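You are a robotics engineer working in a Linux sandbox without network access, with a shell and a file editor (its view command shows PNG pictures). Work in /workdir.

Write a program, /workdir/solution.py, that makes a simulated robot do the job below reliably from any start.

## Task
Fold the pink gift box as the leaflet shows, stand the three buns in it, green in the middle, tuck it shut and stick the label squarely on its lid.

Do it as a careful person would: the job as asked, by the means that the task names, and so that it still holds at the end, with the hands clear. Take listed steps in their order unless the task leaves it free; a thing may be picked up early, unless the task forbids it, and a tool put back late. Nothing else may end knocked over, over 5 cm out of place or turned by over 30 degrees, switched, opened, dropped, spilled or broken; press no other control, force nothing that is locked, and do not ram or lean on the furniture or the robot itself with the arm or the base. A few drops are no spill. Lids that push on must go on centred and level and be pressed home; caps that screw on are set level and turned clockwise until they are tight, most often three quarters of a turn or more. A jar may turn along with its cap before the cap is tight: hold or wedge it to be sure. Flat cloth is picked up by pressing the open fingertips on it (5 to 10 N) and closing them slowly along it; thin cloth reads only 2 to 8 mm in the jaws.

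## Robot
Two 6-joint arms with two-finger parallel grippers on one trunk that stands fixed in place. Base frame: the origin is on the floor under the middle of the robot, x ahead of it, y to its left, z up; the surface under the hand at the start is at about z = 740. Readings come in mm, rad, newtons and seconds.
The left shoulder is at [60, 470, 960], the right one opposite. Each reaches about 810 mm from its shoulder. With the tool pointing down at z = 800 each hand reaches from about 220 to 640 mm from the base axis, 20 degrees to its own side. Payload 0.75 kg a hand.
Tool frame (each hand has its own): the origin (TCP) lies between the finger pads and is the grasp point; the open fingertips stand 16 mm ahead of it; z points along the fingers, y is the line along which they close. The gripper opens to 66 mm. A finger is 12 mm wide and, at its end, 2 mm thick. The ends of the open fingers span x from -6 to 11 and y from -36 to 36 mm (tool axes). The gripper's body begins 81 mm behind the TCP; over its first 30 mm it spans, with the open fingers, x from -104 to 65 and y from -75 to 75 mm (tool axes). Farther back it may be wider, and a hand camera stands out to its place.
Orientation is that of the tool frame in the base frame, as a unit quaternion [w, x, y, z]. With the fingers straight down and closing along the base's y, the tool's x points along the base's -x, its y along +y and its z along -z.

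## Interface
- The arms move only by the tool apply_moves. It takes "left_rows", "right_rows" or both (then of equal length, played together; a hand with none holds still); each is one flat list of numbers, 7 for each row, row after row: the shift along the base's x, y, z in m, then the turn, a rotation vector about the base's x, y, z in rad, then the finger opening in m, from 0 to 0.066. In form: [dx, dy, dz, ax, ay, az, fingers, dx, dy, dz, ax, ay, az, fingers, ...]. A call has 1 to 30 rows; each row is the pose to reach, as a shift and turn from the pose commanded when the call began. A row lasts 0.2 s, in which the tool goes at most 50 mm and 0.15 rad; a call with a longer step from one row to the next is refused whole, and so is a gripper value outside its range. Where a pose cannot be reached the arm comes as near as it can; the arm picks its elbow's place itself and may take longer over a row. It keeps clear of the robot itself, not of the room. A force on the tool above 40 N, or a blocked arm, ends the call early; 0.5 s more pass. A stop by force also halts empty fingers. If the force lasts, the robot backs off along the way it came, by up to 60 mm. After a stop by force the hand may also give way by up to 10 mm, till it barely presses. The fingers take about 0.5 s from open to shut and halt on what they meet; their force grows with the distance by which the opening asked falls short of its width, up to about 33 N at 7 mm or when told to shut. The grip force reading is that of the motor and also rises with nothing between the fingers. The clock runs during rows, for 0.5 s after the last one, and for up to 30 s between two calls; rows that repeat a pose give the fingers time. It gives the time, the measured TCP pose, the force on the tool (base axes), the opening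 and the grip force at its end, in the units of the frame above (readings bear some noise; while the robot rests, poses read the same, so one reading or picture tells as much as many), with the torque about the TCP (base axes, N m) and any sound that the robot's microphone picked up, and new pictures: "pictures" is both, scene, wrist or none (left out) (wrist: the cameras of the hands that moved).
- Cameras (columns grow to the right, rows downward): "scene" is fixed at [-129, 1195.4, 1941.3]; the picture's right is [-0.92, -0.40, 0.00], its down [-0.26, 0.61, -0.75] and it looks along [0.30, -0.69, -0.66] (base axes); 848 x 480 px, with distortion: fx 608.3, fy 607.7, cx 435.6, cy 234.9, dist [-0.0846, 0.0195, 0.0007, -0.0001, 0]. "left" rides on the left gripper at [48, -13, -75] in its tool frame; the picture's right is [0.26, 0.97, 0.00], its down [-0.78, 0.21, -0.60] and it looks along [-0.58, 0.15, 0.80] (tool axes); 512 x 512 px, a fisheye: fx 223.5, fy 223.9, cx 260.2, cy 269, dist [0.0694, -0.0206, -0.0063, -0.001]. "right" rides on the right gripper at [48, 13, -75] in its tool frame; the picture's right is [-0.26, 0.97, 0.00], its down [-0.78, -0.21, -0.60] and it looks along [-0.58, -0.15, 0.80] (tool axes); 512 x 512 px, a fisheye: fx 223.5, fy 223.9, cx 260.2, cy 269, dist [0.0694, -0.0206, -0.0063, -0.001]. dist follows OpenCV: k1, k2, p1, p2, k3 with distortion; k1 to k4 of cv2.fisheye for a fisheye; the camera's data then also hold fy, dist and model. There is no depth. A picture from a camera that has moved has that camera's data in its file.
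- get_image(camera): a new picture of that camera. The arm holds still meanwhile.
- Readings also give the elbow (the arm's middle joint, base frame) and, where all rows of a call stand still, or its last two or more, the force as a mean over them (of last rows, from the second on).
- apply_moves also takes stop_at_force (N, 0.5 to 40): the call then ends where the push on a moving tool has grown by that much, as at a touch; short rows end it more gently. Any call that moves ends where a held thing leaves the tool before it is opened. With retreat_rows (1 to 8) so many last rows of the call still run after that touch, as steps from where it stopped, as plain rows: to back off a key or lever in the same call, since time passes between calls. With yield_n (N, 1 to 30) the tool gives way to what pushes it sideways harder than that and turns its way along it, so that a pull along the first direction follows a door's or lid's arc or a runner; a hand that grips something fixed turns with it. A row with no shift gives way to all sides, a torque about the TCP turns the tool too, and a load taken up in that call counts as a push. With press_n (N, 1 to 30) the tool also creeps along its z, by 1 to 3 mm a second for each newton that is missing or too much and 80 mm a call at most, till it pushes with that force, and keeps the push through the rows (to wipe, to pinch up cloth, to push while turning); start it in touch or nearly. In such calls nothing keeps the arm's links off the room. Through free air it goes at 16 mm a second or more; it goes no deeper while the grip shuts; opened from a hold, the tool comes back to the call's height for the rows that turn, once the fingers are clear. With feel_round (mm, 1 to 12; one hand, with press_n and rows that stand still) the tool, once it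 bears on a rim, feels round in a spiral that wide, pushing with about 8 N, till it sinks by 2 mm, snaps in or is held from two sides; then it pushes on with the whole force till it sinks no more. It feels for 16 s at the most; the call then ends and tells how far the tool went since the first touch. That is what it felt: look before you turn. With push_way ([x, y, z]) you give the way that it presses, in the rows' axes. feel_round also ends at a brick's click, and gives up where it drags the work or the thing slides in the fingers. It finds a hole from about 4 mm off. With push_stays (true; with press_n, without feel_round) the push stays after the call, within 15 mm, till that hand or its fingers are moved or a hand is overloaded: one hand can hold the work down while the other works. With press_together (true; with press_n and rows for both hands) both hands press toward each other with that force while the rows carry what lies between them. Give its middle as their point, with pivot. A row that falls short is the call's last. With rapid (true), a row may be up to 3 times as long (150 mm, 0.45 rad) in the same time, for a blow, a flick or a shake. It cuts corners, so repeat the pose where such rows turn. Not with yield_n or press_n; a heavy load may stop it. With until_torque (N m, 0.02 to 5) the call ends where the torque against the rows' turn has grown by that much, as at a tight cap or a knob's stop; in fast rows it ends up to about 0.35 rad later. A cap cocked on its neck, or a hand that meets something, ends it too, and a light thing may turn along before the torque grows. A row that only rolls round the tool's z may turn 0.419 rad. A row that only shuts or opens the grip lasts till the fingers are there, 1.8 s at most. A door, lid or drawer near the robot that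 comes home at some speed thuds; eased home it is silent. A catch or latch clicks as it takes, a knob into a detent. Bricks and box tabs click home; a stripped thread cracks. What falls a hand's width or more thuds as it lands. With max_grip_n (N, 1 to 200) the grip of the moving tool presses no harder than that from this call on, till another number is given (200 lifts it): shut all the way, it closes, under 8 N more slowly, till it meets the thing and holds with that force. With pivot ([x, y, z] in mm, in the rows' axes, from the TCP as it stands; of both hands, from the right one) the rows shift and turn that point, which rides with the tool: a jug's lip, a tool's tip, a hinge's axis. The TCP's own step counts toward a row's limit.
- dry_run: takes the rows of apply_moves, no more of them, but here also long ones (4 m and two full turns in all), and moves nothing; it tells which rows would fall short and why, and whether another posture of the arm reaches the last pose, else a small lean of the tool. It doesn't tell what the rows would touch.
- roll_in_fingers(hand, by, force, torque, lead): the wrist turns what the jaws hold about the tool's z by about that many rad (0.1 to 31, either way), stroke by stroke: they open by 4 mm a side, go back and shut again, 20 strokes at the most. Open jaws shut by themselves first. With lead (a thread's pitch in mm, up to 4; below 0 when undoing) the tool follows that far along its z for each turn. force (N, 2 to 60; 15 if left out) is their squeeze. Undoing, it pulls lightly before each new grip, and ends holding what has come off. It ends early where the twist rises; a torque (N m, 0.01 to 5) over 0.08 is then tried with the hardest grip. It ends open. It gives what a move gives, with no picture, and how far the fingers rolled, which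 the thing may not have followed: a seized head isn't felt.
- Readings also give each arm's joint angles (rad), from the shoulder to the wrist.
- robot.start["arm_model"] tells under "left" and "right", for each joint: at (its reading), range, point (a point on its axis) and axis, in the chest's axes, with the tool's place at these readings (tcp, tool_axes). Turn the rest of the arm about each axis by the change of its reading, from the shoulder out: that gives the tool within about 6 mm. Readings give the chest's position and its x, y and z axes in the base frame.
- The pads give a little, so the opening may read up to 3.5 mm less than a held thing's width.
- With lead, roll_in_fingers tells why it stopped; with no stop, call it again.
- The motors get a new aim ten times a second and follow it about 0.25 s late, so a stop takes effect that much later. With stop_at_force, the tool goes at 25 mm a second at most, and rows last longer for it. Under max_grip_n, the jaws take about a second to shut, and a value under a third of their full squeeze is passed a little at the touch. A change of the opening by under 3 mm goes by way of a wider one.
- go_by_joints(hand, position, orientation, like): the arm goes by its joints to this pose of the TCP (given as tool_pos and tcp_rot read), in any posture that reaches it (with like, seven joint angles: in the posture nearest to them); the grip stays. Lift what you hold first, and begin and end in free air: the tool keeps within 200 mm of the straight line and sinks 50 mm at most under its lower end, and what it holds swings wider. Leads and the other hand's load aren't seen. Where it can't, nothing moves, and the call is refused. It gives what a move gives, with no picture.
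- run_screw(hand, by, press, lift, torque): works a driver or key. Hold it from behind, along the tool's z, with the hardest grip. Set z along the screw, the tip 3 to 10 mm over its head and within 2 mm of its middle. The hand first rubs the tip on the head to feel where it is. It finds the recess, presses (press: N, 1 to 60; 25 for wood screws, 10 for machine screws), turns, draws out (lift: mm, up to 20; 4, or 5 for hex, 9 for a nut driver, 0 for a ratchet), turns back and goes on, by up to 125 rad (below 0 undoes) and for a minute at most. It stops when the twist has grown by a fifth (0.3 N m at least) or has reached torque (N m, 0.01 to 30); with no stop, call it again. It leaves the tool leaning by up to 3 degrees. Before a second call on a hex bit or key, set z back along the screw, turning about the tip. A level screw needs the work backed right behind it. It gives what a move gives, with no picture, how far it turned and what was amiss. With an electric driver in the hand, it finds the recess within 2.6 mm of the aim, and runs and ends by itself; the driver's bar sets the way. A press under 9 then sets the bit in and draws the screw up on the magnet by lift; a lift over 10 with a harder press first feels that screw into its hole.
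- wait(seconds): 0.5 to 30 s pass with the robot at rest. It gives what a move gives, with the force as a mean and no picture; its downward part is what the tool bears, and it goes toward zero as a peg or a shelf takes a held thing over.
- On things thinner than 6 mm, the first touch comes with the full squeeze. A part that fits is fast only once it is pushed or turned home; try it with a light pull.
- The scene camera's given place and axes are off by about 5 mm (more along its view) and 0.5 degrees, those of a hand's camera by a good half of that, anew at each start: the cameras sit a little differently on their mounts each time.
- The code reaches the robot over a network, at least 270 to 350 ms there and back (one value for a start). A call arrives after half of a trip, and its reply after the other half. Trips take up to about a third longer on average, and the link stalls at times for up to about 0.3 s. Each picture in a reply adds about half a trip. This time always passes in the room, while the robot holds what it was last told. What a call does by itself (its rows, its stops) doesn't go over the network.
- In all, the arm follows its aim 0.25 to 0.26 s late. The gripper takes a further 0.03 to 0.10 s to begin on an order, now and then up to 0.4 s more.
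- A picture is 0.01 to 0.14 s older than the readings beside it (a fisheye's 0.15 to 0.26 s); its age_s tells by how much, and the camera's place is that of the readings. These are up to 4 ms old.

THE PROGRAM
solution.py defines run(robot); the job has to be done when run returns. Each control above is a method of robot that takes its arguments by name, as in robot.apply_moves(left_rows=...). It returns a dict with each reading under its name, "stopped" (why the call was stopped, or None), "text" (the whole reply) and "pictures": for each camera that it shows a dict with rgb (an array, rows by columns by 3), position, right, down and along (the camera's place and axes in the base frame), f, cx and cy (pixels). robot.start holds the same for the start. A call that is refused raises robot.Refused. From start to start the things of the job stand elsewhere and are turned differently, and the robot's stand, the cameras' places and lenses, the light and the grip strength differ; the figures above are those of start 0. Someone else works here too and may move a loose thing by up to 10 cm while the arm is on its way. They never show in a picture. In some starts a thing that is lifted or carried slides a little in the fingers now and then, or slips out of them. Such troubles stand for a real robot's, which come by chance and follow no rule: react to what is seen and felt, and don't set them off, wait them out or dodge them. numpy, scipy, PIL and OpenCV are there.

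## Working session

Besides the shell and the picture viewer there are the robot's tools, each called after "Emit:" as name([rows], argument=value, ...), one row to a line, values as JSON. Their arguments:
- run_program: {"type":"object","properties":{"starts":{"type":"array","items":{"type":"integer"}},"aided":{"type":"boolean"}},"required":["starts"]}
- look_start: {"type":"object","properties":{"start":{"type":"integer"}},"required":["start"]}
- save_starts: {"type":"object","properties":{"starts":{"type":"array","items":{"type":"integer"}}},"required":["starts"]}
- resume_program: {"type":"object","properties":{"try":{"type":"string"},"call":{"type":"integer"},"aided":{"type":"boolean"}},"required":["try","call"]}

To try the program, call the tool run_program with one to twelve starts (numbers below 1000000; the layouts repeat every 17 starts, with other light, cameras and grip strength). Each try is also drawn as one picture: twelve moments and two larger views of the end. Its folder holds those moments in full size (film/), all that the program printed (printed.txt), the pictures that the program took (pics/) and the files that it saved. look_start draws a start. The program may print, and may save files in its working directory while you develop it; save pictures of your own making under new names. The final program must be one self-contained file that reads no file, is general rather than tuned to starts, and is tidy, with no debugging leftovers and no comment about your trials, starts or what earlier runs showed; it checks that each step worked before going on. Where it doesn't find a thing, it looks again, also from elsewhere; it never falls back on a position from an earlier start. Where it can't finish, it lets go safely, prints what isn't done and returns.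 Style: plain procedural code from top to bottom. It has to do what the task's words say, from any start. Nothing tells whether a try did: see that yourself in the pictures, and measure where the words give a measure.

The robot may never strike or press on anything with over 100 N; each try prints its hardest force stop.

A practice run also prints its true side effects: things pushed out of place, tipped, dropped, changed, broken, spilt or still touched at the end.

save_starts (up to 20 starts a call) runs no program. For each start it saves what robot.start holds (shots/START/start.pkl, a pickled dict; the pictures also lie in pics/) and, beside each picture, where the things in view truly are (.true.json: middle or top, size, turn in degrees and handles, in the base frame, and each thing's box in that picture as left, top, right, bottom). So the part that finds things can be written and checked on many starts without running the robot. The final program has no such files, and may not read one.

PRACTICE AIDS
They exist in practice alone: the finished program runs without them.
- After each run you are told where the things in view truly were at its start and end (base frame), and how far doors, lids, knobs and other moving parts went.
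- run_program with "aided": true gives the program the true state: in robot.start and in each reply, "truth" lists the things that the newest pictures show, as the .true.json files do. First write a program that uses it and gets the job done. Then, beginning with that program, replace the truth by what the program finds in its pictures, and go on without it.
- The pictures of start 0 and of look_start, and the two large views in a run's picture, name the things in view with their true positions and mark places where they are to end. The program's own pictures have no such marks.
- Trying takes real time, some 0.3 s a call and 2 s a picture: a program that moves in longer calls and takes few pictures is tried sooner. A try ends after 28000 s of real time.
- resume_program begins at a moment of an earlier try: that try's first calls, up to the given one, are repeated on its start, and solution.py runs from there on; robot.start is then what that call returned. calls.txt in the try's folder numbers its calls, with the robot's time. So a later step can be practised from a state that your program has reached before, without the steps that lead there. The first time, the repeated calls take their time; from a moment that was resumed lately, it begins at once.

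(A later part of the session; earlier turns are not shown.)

```bash
cd /workdir && ls -la . src dev runs && cat b.sh && wc -l src/*.py dev/*.py
```

```text
.:
total 84
drwxr-xr-x  9 agent agent  4096 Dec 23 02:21 .
drwxr-xr-x 22 root  root   4096 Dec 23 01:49 ..
drwxr-xr-x  2 agent agent  4096 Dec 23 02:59 __pycache__
-rwxr-xr-x  1 agent agent   174 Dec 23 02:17 b.sh
drwxr-xr-x  2 agent agent  4096 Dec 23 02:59 dev
drwxr-xr-x  2 agent agent  4096 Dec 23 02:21 pics
drwxr-xr-x 20 agent agent  4096 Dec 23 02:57 runs
drwxr-xr-x 19 agent agent  4096 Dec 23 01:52 shots
-rw-r--r--  1 agent agent 37029 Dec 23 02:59 solution.py
drwxr-xr-x  2 agent agent  4096 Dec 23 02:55 src
drwxr-xr-x  3 agent agent  4096 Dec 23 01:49 start0

dev:
total 396
drwxr-xr-x 2 agent agent   4096 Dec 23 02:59 .
drwxr-xr-x 9 agent agent   4096 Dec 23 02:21 ..
-rw-r--r-- 1 agent agent    891 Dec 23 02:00 a1.py
-rw-r--r-- 1 agent agent    437 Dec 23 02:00 a2.py
-rw-r--r-- 1 agent agent   1419 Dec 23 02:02 a3.py
-rw-r--r-- 1 agent agent   1683 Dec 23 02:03 a4.py
-rw-r--r-- 1 agent agent   1185 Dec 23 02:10 a5.py
-rw-r--r-- 1 agent agent    514 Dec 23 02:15 a6.py
-rw-r--r-- 1 agent agent   2265 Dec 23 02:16 a7.py
-rw-r--r-- 1 agent agent 229460 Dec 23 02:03 cal.pkl
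-rw-r--r-- 1 agent agent   2112 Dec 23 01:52 cam.py
-rw-r--r-- 1 agent agent    751 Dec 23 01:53 e1.py
-rw-r--r-- 1 agent agent   2252 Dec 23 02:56 e10.py
-rw-r--r-- 1 agent agent    943 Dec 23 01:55 e2.py
-rw-r--r-- 1 agent agent   1427 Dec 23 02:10 e3.py
-rw-r--r-- 1 agent agent   1100 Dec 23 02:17 e4.py
-rw-r--r-- 1 agent agent   1561 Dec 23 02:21 e5.py
-rw-r--r-- 1 agent agent   1080 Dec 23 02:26 e6.py
-rw-r--r-- 1 agent agent   1431 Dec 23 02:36 e7.py
-rw-r--r-- 1 agent agent   1601 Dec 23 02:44 e8.py
-rw-r--r-- 1 agent agent   1664 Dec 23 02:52 e9.py
-rw-r--r-- 1 agent agent   4720 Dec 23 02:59 fake.py
-rw-r--r-- 1 agent agent   1663 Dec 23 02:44 geom.py
-rw-r--r-- 1 agent agent   2295 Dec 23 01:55 kin.py
-rw-r--r-- 1 agent agent   1657 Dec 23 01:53 lib0.py
-rw-r--r-- 1 agent agent   1378 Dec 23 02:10 lib1.py
-rw-r--r-- 1 agent agent   3835 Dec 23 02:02 pnp0.py
-rw-r--r-- 1 agent agent   2850 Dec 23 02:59 search.py
-rw-r--r-- 1 agent agent  34777 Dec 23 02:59 sol.py
-rw-r--r-- 1 agent agent   1147 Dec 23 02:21 u.py
-rw-r--r-- 1 agent agent    438 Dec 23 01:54 v2.py
-rw-r--r-- 1 agent agent    348 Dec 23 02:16 v3.py
-rw-r--r-- 1 agent agent    687 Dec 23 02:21 v4.py
-rw-r--r-- 1 agent agent    475 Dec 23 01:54 v_leaf.py

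runs:
total 80
drwxr-xr-x 20 agent agent 4096 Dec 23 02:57 .
drwxr-xr-x  9 agent agent 4096 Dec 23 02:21 ..
drwxr-xr-x  4 agent agent 4096 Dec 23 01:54 002_start13
drwxr-xr-x  4 agent agent 4096 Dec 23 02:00 003_start1
drwxr-xr-x  4 agent agent 4096 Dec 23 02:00 003_start12
drwxr-xr-x  4 agent agent 4096 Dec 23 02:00 003_start13
drwxr-xr-x  4 agent agent 4096 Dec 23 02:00 003_start9
drwxr-xr-x  4 agent agent 4096 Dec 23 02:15 004_start12
drwxr-xr-x  4 agent agent 4096 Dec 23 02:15 004_start9
drwxr-xr-x  4 agent agent 4096 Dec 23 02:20 005_start9
drwxr-xr-x  4 agent agent 4096 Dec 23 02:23 006_start9
drwxr-xr-x  4 agent agent 4096 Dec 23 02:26 007_start9
drwxr-xr-x  4 agent agent 4096 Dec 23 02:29 008_start9
drwxr-xr-x  4 agent agent 4096 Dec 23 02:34 009_start9
drwxr-xr-x  4 agent agent 4096 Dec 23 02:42 010_start9
drwxr-xr-x  4 agent agent 4096 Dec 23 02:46 011_start9
drwxr-xr-x  4 agent agent 4096 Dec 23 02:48 012_start9
drwxr-xr-x  4 agent agent 4096 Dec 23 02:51 013_start9
drwxr-xr-x  4 agent agent 4096 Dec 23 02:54 014_start9
drwxr-xr-x  4 agent agent 4096 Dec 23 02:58 015_start9

src:
total 52
drwxr-xr-x 2 agent agent  4096 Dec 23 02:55 .
drwxr-xr-x 9 agent agent  4096 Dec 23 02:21 ..
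-rw-r--r-- 1 agent agent 13256 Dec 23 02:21 10_arm.py
-rw-r--r-- 1 agent agent 10949 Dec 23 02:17 20_see.py
-rw-r--r-- 1 agent agent  3287 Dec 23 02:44 30_box.py
-rw-r--r-- 1 agent agent  2832 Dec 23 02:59 40_fold.py
-rw-r--r-- 1 agent agent  4453 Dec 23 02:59 80_dev.py
#!/bin/bash
# dev build: b.sh experiment.py
cd /workdir; cat src/[1-7]*.py src/80_dev.py > dev/sol.py; cat dev/sol.py dev/$1 > solution.py; python3 -m py_compile solution.py
   343 src/10_arm.py
   235 src/20_see.py
    73 src/30_box.py
    58 src/40_fold.py
    72 src/80_dev.py
    18 dev/a1.py
     8 dev/a2.py
    19 dev/a3.py
    31 dev/a4.py
    19 dev/a5.py
     8 dev/a6.py
    38 dev/a7.py
    44 dev/cam.py
    13 dev/e1.py
    30 dev/e10.py
    17 dev/e2.py
    17 dev/e3.py
    17 dev/e4.py
    25 dev/e5.py
    16 dev/e6.py
    23 dev/e7.py
    26 dev/e8.py
    19 dev/e9.py
    75 dev/fake.py
    23 dev/geom.py
    42 dev/kin.py
    34 dev/lib0.py
    30 dev/lib1.py
    56 dev/pnp0.py
    41 dev/search.py
   781 dev/sol.py
    22 dev/u.py
    10 dev/v2.py
     8 dev/v3.py
    12 dev/v4.py
     8 dev/v_leaf.py
  2311 total
```

```bash
cd /workdir && cat src/10_arm.py
```

```text
import cv2
import numpy as np
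from scipy.ndimage import map_coordinates
from scipy.spatial.transform import Rotation

HANDS = ("left", "right")
SIDE = {"left": 1, "right": -1}
OTHER = {"left": "right", "right": "left"}
TABLE = 740.0
UP = np.array([0.0, 0.0, 1.0])
DOWN = np.diag([-1.0, 1.0, -1.0])

# The arm: link lengths (mm), joint limits (rad), friction dead bands (rad), give (rad per N mm).
UPPER, KNEE = np.hypot(300, 59.55), np.arctan2(59.55, 300)
FORE, HAND = 300.0, 199.7
TIP = np.array([3.0, 0.0, 16.0])
Q_LOW = np.array([-3.0, -1.78, 0.32, -3.0, -1.8, -3.0])
Q_HIGH = np.array([3.0, 1.2, 3.05, 3.0, 2.16, 3.0])
DEAD_BAND = np.array([4.6, 11.7, 7.1, 1.5, 1.1, 4.5]) / 1000
GIVE = 1 / np.array([43e3, 200e3, 170e3, 78e3, 37e3, 10.4e3])

# What the program knows: the robot, its last reply, both arms, the box.
W = {}


class Trouble(Exception):
    """A step did not work out."""


# ---------------------------------------------------------------- geometry

def rot_x(a):
    c, s = np.cos(a), np.sin(a)
    return np.array([[1, 0, 0], [0, c, -s], [0, s, c]])


def rot_y(a):
    c, s = np.cos(a), np.sin(a)
    return np.array([[c, 0, s], [0, 1, 0], [-s, 0, c]])


def rot_z(a):
    c, s = np.cos(a), np.sin(a)
    return np.array([[c, -s, 0], [s, c, 0], [0, 0, 1]])


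def rx(deg):
    return rot_x(np.radians(deg))


def ry(deg):
    return rot_y(np.radians(deg))


def rz(deg):
    return rot_z(np.radians(deg))


def turn(vector):
    return cv2.Rodrigues(np.asarray(vector, float))[0]


def turn_of(R):
    return Rotation.from_matrix(R).as_rotvec()


def vec(*values):
    return np.array(values, float)


def norm(v):
    return np.linalg.norm(v, axis=-1)


def unit(v):
    return v / (norm(v)[..., None] + 1e-12)


def aim(heading, lean, roll=0):
    """Fingers leaning from straight down toward a heading; at roll 0 the camera trails them."""
    return rz(heading) @ ry(-lean) @ DOWN @ rz(roll)


# ---------------------------------------------------------------- kinematics

def chain(hand, q):
    """TCP, tool axes, joint points and joint axes of the nominal arm."""
    s = -SIDE[hand]
    shoulder = vec(60, -470 * s, 960)
    A = rot_z(s * q[0])
    B = A @ rot_y(q[1])
    C = B @ rot_y(q[2])
    D = C @ rot_z(s * q[3])
    E = D @ rot_y(q[4])
    R = E @ rot_z(s * q[5])
    elbow = shoulder + B @ vec(59.55, 0, 300)
    wrist = elbow + C[:, 2] * FORE
    points = np.array([shoulder, shoulder, elbow, wrist, wrist, wrist])
    axes = np.array([s * A[:, 2], B[:, 1], C[:, 1], s * C[:, 2], D[:, 1], s * E[:, 2]])
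    return wrist + R[:, 2] * HAND, R, points, axes


def jacobian(hand, q, ahead=(0, 0, 0)):
    p, R, points, axes = chain(hand, q)
    return np.vstack([np.cross(axes, p + R @ ahead - points).T, axes.T])


def nominal_joints(hand, p, R, near):
    """Joints of the nominal arm for a TCP pose, in the wrist posture nearest to `near`, or None."""
    s = -SIDE[hand]
    w = p - R[:, 2] * HAND - vec(60, -470 * s, 960)
    c = (w @ w - UPPER ** 2 - FORE ** 2) / (2 * UPPER * FORE)
    if abs(c) > 1:
        return None
    bend = np.arccos(c)
    pitch = np.arctan2(np.hypot(w[0], w[1]), w[2]) - np.arctan2(FORE * np.sin(bend), UPPER + FORE * c)
    yaw = np.arctan2(w[1], w[0])
    M = (rot_z(yaw) @ rot_y(pitch + bend)).T @ R
    both = [vec(s * yaw, pitch - KNEE, bend + KNEE, s * np.arctan2(f * M[1, 2], f * M[0, 2]),
                f * np.arccos(np.clip(M[2, 2], -1, 1)), s * np.arctan2(f * M[2, 1], -f * M[2, 0]))
            for f in (1, -1)]
    return min(both, key=lambda q: np.abs(q - near)[3:].sum())


def sag(hand, q):
    """How far each joint rests beyond its command under the arm's weight."""
    _, R, points, axes = chain(hand, q)
    lever = np.cross(-UP, axes)
    return (lever @ R[:, 0] * vec(0, -0.6, 1.2, -1.4, -1.0, -4.2)
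            + lever @ R[:, 2] * vec(0, 2.2, 3.1, 10.3, 5.9, 0)
            + lever @ (points[3] - points[2]) * vec(0, 12.7, 7.4, 0, 0, 0) / 300
            + lever @ (points[2] - points[0]) * vec(0, 14.6, 0, 0, 0, 0) / 300) / 1000


def tip_pose(hand, q, cal=None):
    """True fingertip pose at joint readings q.

    cal: joint offsets (0:6, mrad), shift and turn of the arm's foot (6:12), of its camera (12:18).
    """
    cal = W[hand]["cal"] if cal is None else cal
    p, R = chain(hand, q + cal[:6] / 1000)[:2]
    B, foot = turn(cal[9:12] / 1000), vec(60, 470 * SIDE[hand], 830)
    return foot + cal[6:9] + B @ (p + R @ TIP - foot), B @ R


def joints_for(hand, p, R, near=None):
    """Joint readings that put the true fingertips at a pose, or None if it is out of reach."""
    cal = W[hand]["cal"]
    B, foot = turn(cal[9:12] / 1000), vec(60, 470 * SIDE[hand], 830)
    near = vec(0, 0, 0, 0, 9, 0) if near is None else near
    q = nominal_joints(hand, foot + B.T @ (p - R @ TIP - foot - cal[6:9]), B.T @ R, near)
    if q is None:
        return None
    if near[4] == 9 and q[4] < 0:
        q[3:] = q[3] - np.copysign(np.pi, q[3]), -q[4], q[5] - np.copysign(np.pi, q[5])
    q = q - cal[:6] / 1000
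    return q if (q > Q_LOW).all() and (q < Q_HIGH).all() else None


def read_tcp(reply, hand):
    w, x, y, z = reply[hand + "_tcp_rot"]
    return vec(*reply[hand + "_tool_pos"]), Rotation.from_quat([x, y, z, w]).as_matrix()


def read_joints(reply, hand):
    """The joint readings, sharpened by the finer reading of the tool's pose."""
    q = np.delete(vec(*reply[hand + "_joint angles"]), 2)
    p, R = chain(hand, q)[:2]
    p_read, R_read = read_tcp(reply, hand)
    weight = vec(6, 6, 6, 800, 800, 800)
    J = jacobian(hand, q) * weight[:, None]
    miss = np.r_[p_read - p, turn_of(R_read @ R.T)] * weight
    return q + np.linalg.solve(J.T @ J + np.eye(6) * 1400 ** 2, J.T @ miss)


# ---------------------------------------------------------------- motion

def begin(robot):
    W.clear()
    W.update(robot=robot, heard=[])
    for hand in HANDS:
        q = read_joints(robot.start, hand)
        W[hand] = dict(cal=np.zeros(18), goal=q, gap=66.0, push=np.zeros(3), trim=np.zeros(6),
                       way=np.zeros(6), command=(chain(hand, q - sag(hand, q))[0], DOWN), drift=0)
    take_reply(robot.start)


def take_reply(reply):
    W["reply"] = reply
    for hand in HANDS:
        W[hand]["q"] = read_joints(reply, hand)


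def tip(hand):
    """Where the fingertips are."""
    return tip_pose(hand, W[hand]["q"])


def goal(hand):
    """Where the fingertips were last sent."""
    return tip_pose(hand, W[hand]["goal"])


def command_for(hand, q, way, push):
    """The TCP command under which the joints come to q and the fingertips push as told."""
    load = GIVE * (jacobian(hand, q, TIP)[:3].T @ push)
    ordered = q + DEAD_BAND * way - sag(hand, q) + load + W[hand]["trim"]
    return chain(hand, np.clip(ordered, Q_LOW - 0.03, Q_HIGH + 0.015))[:2]


def play(tracks, hold=0, **options):
    """Send rows of (joints, gap, push) per hand. A hand without a track rests in its dead band."""
    count = max(len(track) for track in tracks.values()) + hold
    for first in range(0, count, 30):
        rows, begun = {}, {hand: W[hand]["goal"] for hand in HANDS}
        for hand in HANDS:
            arm = W[hand]
            if hand not in tracks:
                if not arm["way"].any() or options.get("pictures") == "wrist":
                    continue
                arm["way"] = np.zeros(6)
            track = tracks.get(hand) or [(arm["goal"], arm["gap"], arm["push"])]
            p0, R0 = arm["command"]
            rows[hand + "_rows"] = []
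            for k in range(first, min(first + 30, count)):
                q, arm["gap"], arm["push"] = track[min(k, len(track) - 1)]
                arm["way"] = np.clip(arm["way"] + (q - arm["goal"]) / 0.0006, -1, 1)
                arm["goal"] = q
                p, R = arm["command"] = command_for(hand, q, arm["way"], arm["push"])
                row = np.r_[(p - p0) / 1000, turn_of(R @ R0.T), np.clip(arm["gap"], 0, 66) / 1000]
                rows[hand + "_rows"] += row.tolist()
        last = first + 30 >= count
        reply = W["robot"].apply_moves(**rows, **{k: v for k, v in options.items() if last or k != "pictures"})
        take_reply(reply)
        short = [key for key in reply if "out of reach" in key]
        if reply["stopped"] or short:
            for hand in HANDS:
                if hand + "_rows" in rows:
                    W[hand].update(command=read_tcp(reply, hand), goal=W[hand]["q"], drift=0,
                                   way=np.zeros(6), trim=np.zeros(6), push=np.zeros(3))
            raise Trouble("the arm stopped: %s" % (reply["stopped"] or reply[short[0]]))
    return reply


def pose(p=None, R=None, gap=None, push=(0, 0, 0)):
    """A waypoint for the fingertips; what is left out stays as it is."""
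    return dict(p=p, R=R, gap=gap, push=vec(*push))


def plan(paths, speed):
    """Rows along straight lines through each hand's waypoints; hands reach their n-th together."""
    tracks = {hand: [] for hand in paths}
    state = {hand: (*goal(hand), W[hand]["gap"], W[hand]["push"], W[hand]["goal"]) for hand in paths}
    for k in range(max(len(path) for path in paths.values())):
        ends, steps = {}, 1
        for hand, path in paths.items():
            point, (p0, R0, gap0, push0, _) = path[min(k, len(path) - 1)], state[hand]
            p, R, gap = (old if point[key] is None else point[key]
                         for key, old in (("p", p0), ("R", R0), ("gap", gap0)))
            ends[hand] = (p, R, gap, point["push"])
            steps = max(steps, norm(p - p0) / (0.2 * speed), norm(turn_of(R @ R0.T)) / 0.1,
                        abs(gap - gap0) / (0.4 * speed), norm(point["push"] - push0) / 4)
        steps = int(np.ceil(steps - 1e-6))
        for hand, (p, R, gap, push) in ends.items():
            p0, R0, gap0, push0, q = state[hand]
            swing = turn_of(R @ R0.T)
            for t in np.arange(1, steps + 1) / steps:
                after = joints_for(hand, p0 + (p - p0) * t, turn(swing * t) @ R0, q)
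                if after is None or np.abs(after - q).max() > 0.7:
                    raise Trouble("the %s hand cannot reach %s" % (hand, np.round(p0 + (p - p0) * t)))
                q = after
                tracks[hand].append((q, gap0 + (gap - gap0) * t, push0 + (push - push0) * t))
            state[hand] = (p, R, gap, push, q)
    return tracks


def move(hand, *path, speed=100, **options):
    return play(plan({hand: path}, speed), **options)


def move_both(paths, speed=100, **options):
    return play(plan(paths, speed), **options)


def travel(targets, **options):
    """Go through free air by the joints; the fingertips keep above the straight line's height."""
    ends = {hand: joints_for(hand, point["p"], point["R"]) for hand, point in targets.items()}
    if any(q is None for q in ends.values()):
        raise Trouble("a hand cannot reach %s" % [np.round(point["p"]) for point in targets.values()])
    steps = 2
    while True:
        tracks, worst = {}, 0
        for hand, end in ends.items():
            arm, point = W[hand], targets[hand]
            p0, R0 = start = goal(hand)
            gap = arm["gap"] if point["gap"] is None else point["gap"]
            tracks[hand], q0 = [], arm["goal"]
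            for t in np.arange(1, steps + 1) / steps:
                q = arm["goal"] + (end - arm["goal"]) * t
                p, R = tip_pose(hand, q)
                line = start[0] + (point["p"] - start[0]) * t
                for _ in range(3):
                    J = jacobian(hand, q, TIP)[:3, :3]
                    q[:3] += np.linalg.solve(J.T @ J + np.eye(3) * 30 ** 2, J.T @ (line - p))
                    q = np.clip(q, Q_LOW, Q_HIGH)
                    p, R = tip_pose(hand, q)
                worst = max(worst, norm(p - p0) / 32, norm(turn_of(R @ R0.T)) / 0.115, np.abs(q - q0).max() / 0.2)
                p0, R0, q0 = p, R, q
                tracks[hand].append((q, gap, np.zeros(3)))
        if worst <= 1 or steps > 150:
            break
        steps = int(steps * min(worst, 4)) + 1
    for hand in ends:
        W[hand]["trim"] = np.zeros(6)
    reply = play(tracks, **options)
    for hand in ends:
        learn_command(hand)
    return reply


def learn_command(hand):
    """In free air, what the hand misses its goal by tells where the robot's own command stands."""
    arm = W[hand]
    arm["drift"] += 1
    gain = max(1 / arm["drift"], 0.15)
    (p, R), (p_goal, R_goal) = chain(hand, arm["q"])[:2], chain(hand, arm["goal"])[:2]
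    arm["command"] = (arm["command"][0] + gain * (p - p_goal),
                      turn(gain * turn_of(R @ R_goal.T)) @ arm["command"][1])


def settle(*hands, within=0.7, tries=3):
    """Trim the command until the hands, which must be free to move, stand at their goals."""
    for _ in range(tries):
        off = [hand for hand in hands if norm(tip(hand)[0] - goal(hand)[0]) > within]
        if not off:
            return
        for hand in off:
            arm = W[hand]
            miss = arm["goal"] - arm["q"]
            back = miss * arm["way"] <= 0
            arm["trim"] = arm["trim"] + miss * (np.abs(arm["way"]) > 0.5)
            arm["way"] = np.where(back, np.clip(miss / 0.001, -1, 1), arm["way"])
        play({hand: [] for hand in off}, hold=1)
```

```bash
cd /workdir && cat src/20_see.py src/30_box.py
```

```text
# ---------------------------------------------------------------- cameras

def hand_camera(hand, q, cal=None):
    """True place and axes (right, down, along) of a hand's camera."""
    cal = W[hand]["cal"] if cal is None else cal
    p, R = tip_pose(hand, q, cal)
    place, axes = W[hand]["mount"]
    return p + R @ (place + cal[12:15]), R @ turn(cal[15:18] / 1000) @ axes


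def given_camera(picture):
    axes = np.array([picture["right"], picture["down"], picture["along"]], float).T
    return vec(*picture["position"]), turn(turn_of(axes))


def note_cameras():
    start = W["robot"].start
    for hand in HANDS:
        p, R = tip(hand)
        place, axes = given_camera(start["pictures"][hand])
        W[hand]["mount"] = R.T @ (place - p), R.T @ axes
    W["scene"] = given_camera(start["pictures"]["scene"])


def view_of(camera, reply):
    """A picture with its camera's pose and the channels that the searches use."""
    view = dict(reply["pictures"][camera], camera=camera)
    view["joints"] = {hand: read_joints(reply, hand) for hand in HANDS}
    view["gaps"] = {hand: reply[hand + "_finger_gap"] for hand in HANDS}
    view["at"], view["axes"] = W["scene"] if camera == "scene" else hand_camera(camera, view["joints"][camera])
    rgb = view["smooth"] = cv2.GaussianBlur(np.asarray(view["rgb"], np.float32), (0, 0), 0.6)
    view["pink"] = (rgb[..., 0] - rgb[..., 1]) / (rgb[..., 0] + rgb[..., 1] + 20)
    return view


def look(camera):
    reply = W["robot"].get_image(camera=camera)
    if "left_tool_pos" in reply:
        take_reply(reply)
    return view_of(camera, dict(W["reply"], pictures=reply["pictures"]))


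def to_pixels(view, c):
    """Pixels of points given in the camera's axes."""
    d = view["dist"]
    if view["model"] == "fisheye":
        r = np.hypot(c[..., 0], c[..., 1]) + 1e-9
        t = np.arctan2(r, c[..., 2])
        t2 = np.minimum(t * t, 2.0)
        k = t * (1 + t2 * (d[0] + t2 * (d[1] + t2 * (d[2] + t2 * d[3])))) / r
        x, y = k * c[..., 0], k * c[..., 1]
    else:
        depth = np.maximum(c[..., 2], 1)
        a, b = c[..., 0] / depth, c[..., 1] / depth
        r2 = np.minimum(a * a + b * b, 1.5)
        k = 1 + r2 * (d[0] + r2 * (d[1] + r2 * d[4]))
        x = a * k + 2 * d[2] * a * b + d[3] * (r2 + 2 * a * a)
        y = b * k + d[2] * (r2 + 2 * b * b) + 2 * d[3] * a * b
    return np.stack([view["f"] * x + view["cx"], view["fy"] * y + view["cy"]], -1)


def project(view, points):
    return to_pixels(view, (points - view["at"]) @ view["axes"])


def rays(view, pixels):
    """Directions in the base frame of the rays through pixels."""
    pixels = np.asarray(pixels, float).reshape(-1, 2)
    x, y = (pixels[:, 0] - view["cx"]) / view["f"], (pixels[:, 1] - view["cy"]) / view["fy"]
    d = vec(*view["dist"])
    if view["model"] == "fisheye":
        r, t = np.hypot(x, y) + 1e-9, np.linspace(0, 1.4, 500)
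        t = np.interp(r, t * np.polyval(np.r_[d[::-1], 1], t * t), t)
        c = np.c_[np.sin(t) * x / r, np.sin(t) * y / r, np.cos(t)]
    else:
        c = unit(np.c_[cv2.undistortPoints(np.c_[x, y][:, None], np.eye(3), d)[:, 0], np.ones(len(x))])
    return c @ view["axes"].T


def on_level(view, pixels, z):
    way = rays(view, pixels)
    return view["at"] + way * ((z - view["at"][2]) / np.minimum(way[:, 2], -1e-3))[:, None]


def sample(image, pixels):
    """Values of an image at a two-dimensional array of pixels; zero outside it."""
    pixels = pixels.astype(np.float32)
    return cv2.remap(image, pixels[..., 0], pixels[..., 1], cv2.INTER_LINEAR)


def level_grid(x0, x1, y0, y1, z, step):
    x, y = np.meshgrid(np.arange(x0, x1, step), np.arange(y0, y1, step), indexing="ij")
    return np.stack([x, y, np.full(x.shape, float(z))], -1)


def solve(residuals, x, scale=None, rounds=3, plain=0):
    """Gauss-Newton steps; all but the last `plain` residuals count less beyond `scale`."""
    for _ in range(rounds):
        r = residuals(x)
        J = np.array([(residuals(x + d) - r) / 0.01 for d in np.eye(len(x)) * 0.01]).T
        weight = np.ones(len(r)) if scale is None else 1 / (1 + (r / scale) ** 2)
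        weight[len(r) - plain:] = 1
        information = J.T @ (J * weight[:, None]) + np.eye(len(x)) * 1e-9
        x = x - np.linalg.solve(information, J.T @ (r * weight))
    return x, residuals(x), information


# ---------------------------------------------------------------- the flat blank as a calibration target

# Box axes: x toward the lid, y to the left, origin on the table under the middle of the floor.
CARD = 2.9
HALF_OUTLINE = np.array([
    (-110, 10.5), (-110, 101), (-108, 101), (-106, 123), (-92, 147.7), (-58.5, 147.7), (-55, 144),
    (-53.3, 147), (-53.3, 162.2), (-49, 162.2), (-49, 168.5), (-46, 224.2), (-10, 224.2), (-9, 227), (0, 227),
    (9, 227), (10, 224.2), (46, 224.2), (49, 168.5), (49, 162.2), (53.3, 162.2), (53.3, 147), (55, 144),
    (58.5, 147.7), (92, 147.7), (106, 123), (107, 111), (114, 104), (119.5, 112), (131, 125.5),
    (154.5, 141.3), (185, 141.3), (202.3, 93.2), (209, 93.2), (209, 87.8), (239, 87.8), (246, 86.5),
    (253, 82), (258, 75), (260, 66), (260, 0)], float)


def outline_samples():
    points, normals = [], []
    for a, b in zip(HALF_OUTLINE[:-1], HALF_OUTLINE[1:]):
        length, way = norm(b - a), unit(b - a)
        for t in np.arange(3, length - 2.9, 4) if length >= 10 else ():
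            for s in (1, -1):
                points.append((a[0] + way[0] * t, s * (a[1] + way[1] * t), CARD))
                normals.append((-way[1], s * way[0], 0))
    return np.array(points), np.array(normals)


def box_frame(place):
    """Origin and axes for a place (x, y, heading in degrees)."""
    return vec(place[0], place[1], TABLE), rz(place[2])


def search_blank(view):
    """The place at which the blank's shape best covers the pink in a view."""
    step = 5
    pink = sample(view["pink"], project(view, level_grid(-100, 850, -550, 550, TABLE, step)))
    evidence = ((pink > 0.09).astype(np.float32) - (pink < -0.05))
    outline = np.r_[HALF_OUTLINE, HALF_OUTLINE[::-1] * (1, -1)]
    best = (-np.inf, None)
    for heading in range(-72, 73, 3):
        shape = np.zeros((121, 121), np.float32)
        corners = (outline @ rz(heading)[:2, :2].T)[:, ::-1] / step + 60
        cv2.fillPoly(shape, [np.round(corners * 16).astype(np.int32)], 1.0, shift=4)
        shape = 2 * shape - cv2.dilate(shape, np.ones((9, 9)))
        _, score, _, (column, row) = cv2.minMaxLoc(cv2.matchTemplate(evidence, shape, cv2.TM_CCORR))
        if score > best[0]:
            best = (score, vec(-100 + (row + 60) * step, -550 + (column + 60) * step, heading))
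    return best[1]


def peak(profiles, allowed):
    """Per row: the place (in samples, refined) and the height of the highest allowed value."""
    rows = np.arange(len(profiles))
    k = np.clip((profiles * allowed).argmax(1), 1, profiles.shape[1] - 2)
    before, top, after = profiles[rows, k - 1], profiles[rows, k], profiles[rows, k + 1]
    fine = np.clip(0.5 * (before - after) / np.minimum(before - 2 * top + after, -1e-6), -1, 1)
    return k + fine, top * allowed[rows, k]


def camera_over_blank(view, place):
    """The camera's pose in the blank's axes, from the blank's outline; None if that does not fit."""
    points, normals = outline_samples()
    origin, B = box_frame(place)
    at, axes = B.T @ (view["at"] - origin), B.T @ view["axes"]
    red = view["smooth"][..., 0] - 0.5 * view["smooth"][..., 1]
    for reach in (24, 16, 10, 6, 4, 3):
        pixels = to_pixels(view, (points - at) @ axes)
        along = to_pixels(view, (points + np.cross(normals, UP) - at) @ axes) - pixels
        across = unit(np.c_[along[:, 1], -along[:, 0]])
        across *= np.sign(((to_pixels(view, (points + normals - at) @ axes) - pixels) * across).sum(1))[:, None]
        lines = pixels[:, None] + across[:, None] * np.arange(-reach - 3, reach + 3.1, 0.5)[:, None]
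        pink, level = sample(view["pink"], lines), sample(red, lines)
        k, height = peak(level[:, 4:-8] - level[:, 8:-4], (pink[:, :-12] > 0.06) & (pink[:, 12:] < -0.04))
        good = height > 8
        if good.sum() < 90:
            return None
        found = (pixels + across * (k / 2 - reach)[:, None])[good]
        x, misses, information = solve(
            lambda x: ((to_pixels(view, (points[good] - at - x[:3]) @ (turn(x[3:] / 200) @ axes)) - found)
                       * across[good]).sum(1), np.zeros(6), max(0.5, reach / 6))
        at, axes = at + x[:3], turn(x[3:] / 200) @ axes
    if np.median(np.abs(misses)) > 0.45:
        return None
    return at, axes, np.linalg.inv(information)


def fit_arms(sights, place):
    """Find both arms' errors and the blank's place from the cameras' poses over the blank."""
    spread = vec(20, 15, 15, 60, 40, 40, 5, 5, 5, 10, 10, 10, 3, 3, 3, 5, 5, 5)
    weights = [np.linalg.inv(np.linalg.cholesky(fit[2] + np.eye(6) * 0.3 ** 2)) for _, fit in sights]

    def residuals(x):
        origin, B = box_frame(x[36:])
        out = []
        for (view, (at, axes, _)), weight in zip(sights, weights):
            hand = view["camera"]
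            p, R = hand_camera(hand, view["joints"][hand], x[:18] if hand == "left" else x[18:36])
            M = B.T @ R @ axes.T
            out.append(weight @ np.r_[B.T @ (p - origin) - at, 100 * (M - M.T)[[2, 0, 1], [1, 2, 0]]])
        return np.concatenate(out + [x[:36] / np.tile(spread, 2)])

    x, misses, _ = solve(residuals, np.r_[W["left"]["cal"], W["right"]["cal"], place], rounds=2)
    x, misses, _ = solve(residuals, x, scale=3, rounds=2, plain=36)
    W["left"]["cal"], W["right"]["cal"] = x[:18], x[18:36]
    return x[36:], norm(misses[:-36].reshape(-1, 6))


def park(*hands, gap=66):
    travel({hand: pose(vec(300, 370 * SIDE[hand], 960), DOWN, gap) for hand in hands})


def calibrate():
    """Look at the blank from several postures; this tells the arms' errors and the blank's place."""
    place = search_blank(view_of("scene", W["robot"].start))
    postures = [((370, 170, 950), 70, 10, 0), ((430, 170, 900), 130, 30, -20), ((270, 160, 900), 20, 35, 10),
                ((330, 130, 860), 60, 35, 80), ((420, 150, 880), 95, 25, 160), ((330, 150, 870), 60, 20, -90),
                ((400, 130, 860), 60, 0, -20)]
    sights = []
    for (x, y, z), heading, lean, roll in postures:
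        reply = travel({hand: pose(vec(x, SIDE[hand] * y, z), aim(-SIDE[hand] * heading, lean, SIDE[hand] * roll), 66)
                        for hand in HANDS}, hold=2, pictures="wrist")
        for hand in HANDS:
            view = view_of(hand, reply)
            fit = camera_over_blank(view, place) or camera_over_blank(view, search_blank(view))
            if fit:
                sights.append((view, fit))
        place, misses = fit_arms(sights, place)
    print("calibration", len(sights), place, np.round(misses, 1), W["left"]["cal"].round(1), W["right"]["cal"].round(1))  # DEV
    W["place"] = place


# ---------------------------------------------------------------- the box as hinged panels

def cos(deg):
    return np.cos(np.radians(deg))


def sin(deg):
    return np.sin(np.radians(deg))


def oblong(x0, x1, y0, y1):
    return [(x0, y0), (x1, y0), (x1, y1), (x0, y1)]


def list_panels():
    """Name: parent, a point of the hinge, the way out from it and the outline, all in the flat blank."""
    flap = [(208.5, 87.8), (239, 87.8), (246, 86.5), (253, 82), (258, 75), (260, 66)]
    panels = {
        "floor": (None, (0, 0), (1, 0), oblong(-51.5, 51.5, -103.5, 103.5)),
        "front wall": ("floor", (-51.5, 0), (-1, 0), oblong(-110, -51.5, -101, 101)),
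        "back wall": ("floor", (51.5, 0), (1, 0), oblong(51.5, 110, -101, 101)),
        "lid": ("back wall", (110, 0), (1, 0), oblong(110, 208.5, -93.2, 93.2)),
        "tuck flap": ("lid", (208.5, 0), (1, 0), [(x, -y) for x, y in flap] + flap[::-1])}
    ear = [(55, 100), (107.5, 100), (106, 123), (92, 147.7), (58.5, 147.7), (55, 144)]
    wing = [(112, 92), (202.5, 92), (185, 141.3), (154.5, 141.3), (131, 125.5), (119.5, 112), (114, 104)]
    for side, s in SIDE.items():
        for name, parent, hinge, outline in (
                ("front ear", "front wall", 100, [(-x, y) for x, y in ear[::-1]]),
                ("back ear", "back wall", 100, ear),
                ("lid wing", "lid", 92, wing),
                ("outer wall", "floor", 103.5, oblong(-53.3, 53.3, 103.5, 161.5)),
                ("wall top", side + " outer wall", 161.5, oblong(-49, 49, 161.5, 168)),
                ("inner wall", side + " wall top", 168, [(-49, 168), (49, 168), (46, 224.2), (-46, 224.2)])):
            panels[side + " " + name] = (parent, (0, s * hinge), (0, s), [(x, s * y) for x, y in outline[::s]])
    return {name: (parent, vec(*hinge, CARD / 2), vec(*out, 0), np.array(outline, float))
            for name, (parent, hinge, out, outline) in panels.items()}


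PANELS = list_panels()


def panel_frame(name, folds):
    """Shift and turn that take a panel's points from the flat blank into the box's axes."""
    parent, hinge, out, _ = PANELS[name]
    if parent is None:
        return np.zeros(3), np.eye(3)
    shift, R = panel_frame(parent, folds)
    fold = turn(np.cross(out, UP) * np.radians(folds.get(name, 0)))
    return shift + R @ (hinge - fold @ hinge), R @ fold


# ---------------------------------------------------------------- poses in the box's axes
# Both hands use the same figures: y and all azimuths count toward the hand's own side.

def grip_axes(wrist, lean, camera):
    """Tool axes with the wrist leaning toward one azimuth and the camera facing out at another."""
    return rz(wrist) @ ry(lean) @ rz(camera - 180 - wrist) @ DOWN


def at(hand, point, R=None, gap=None, push=(0, 0, 0), finger=0):
    """A waypoint in the box's axes. With finger = +1 or -1 the point is that fingertip's inner edge."""
    origin, B = box_frame(W["place"])
    mirror = np.diag([1.0, SIDE[hand], 1.0])
    B = B @ mirror
    point = vec(*point) - (finger * gap / 2 * R[:, 1] if finger else 0)
    return pose(origin + B @ point, None if R is None else B @ R @ mirror, gap, B @ vec(*push))


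def in_box(hand, p):
    origin, B = box_frame(W["place"])
    return (p - origin) @ B * vec(1, SIDE[hand], 1)
```

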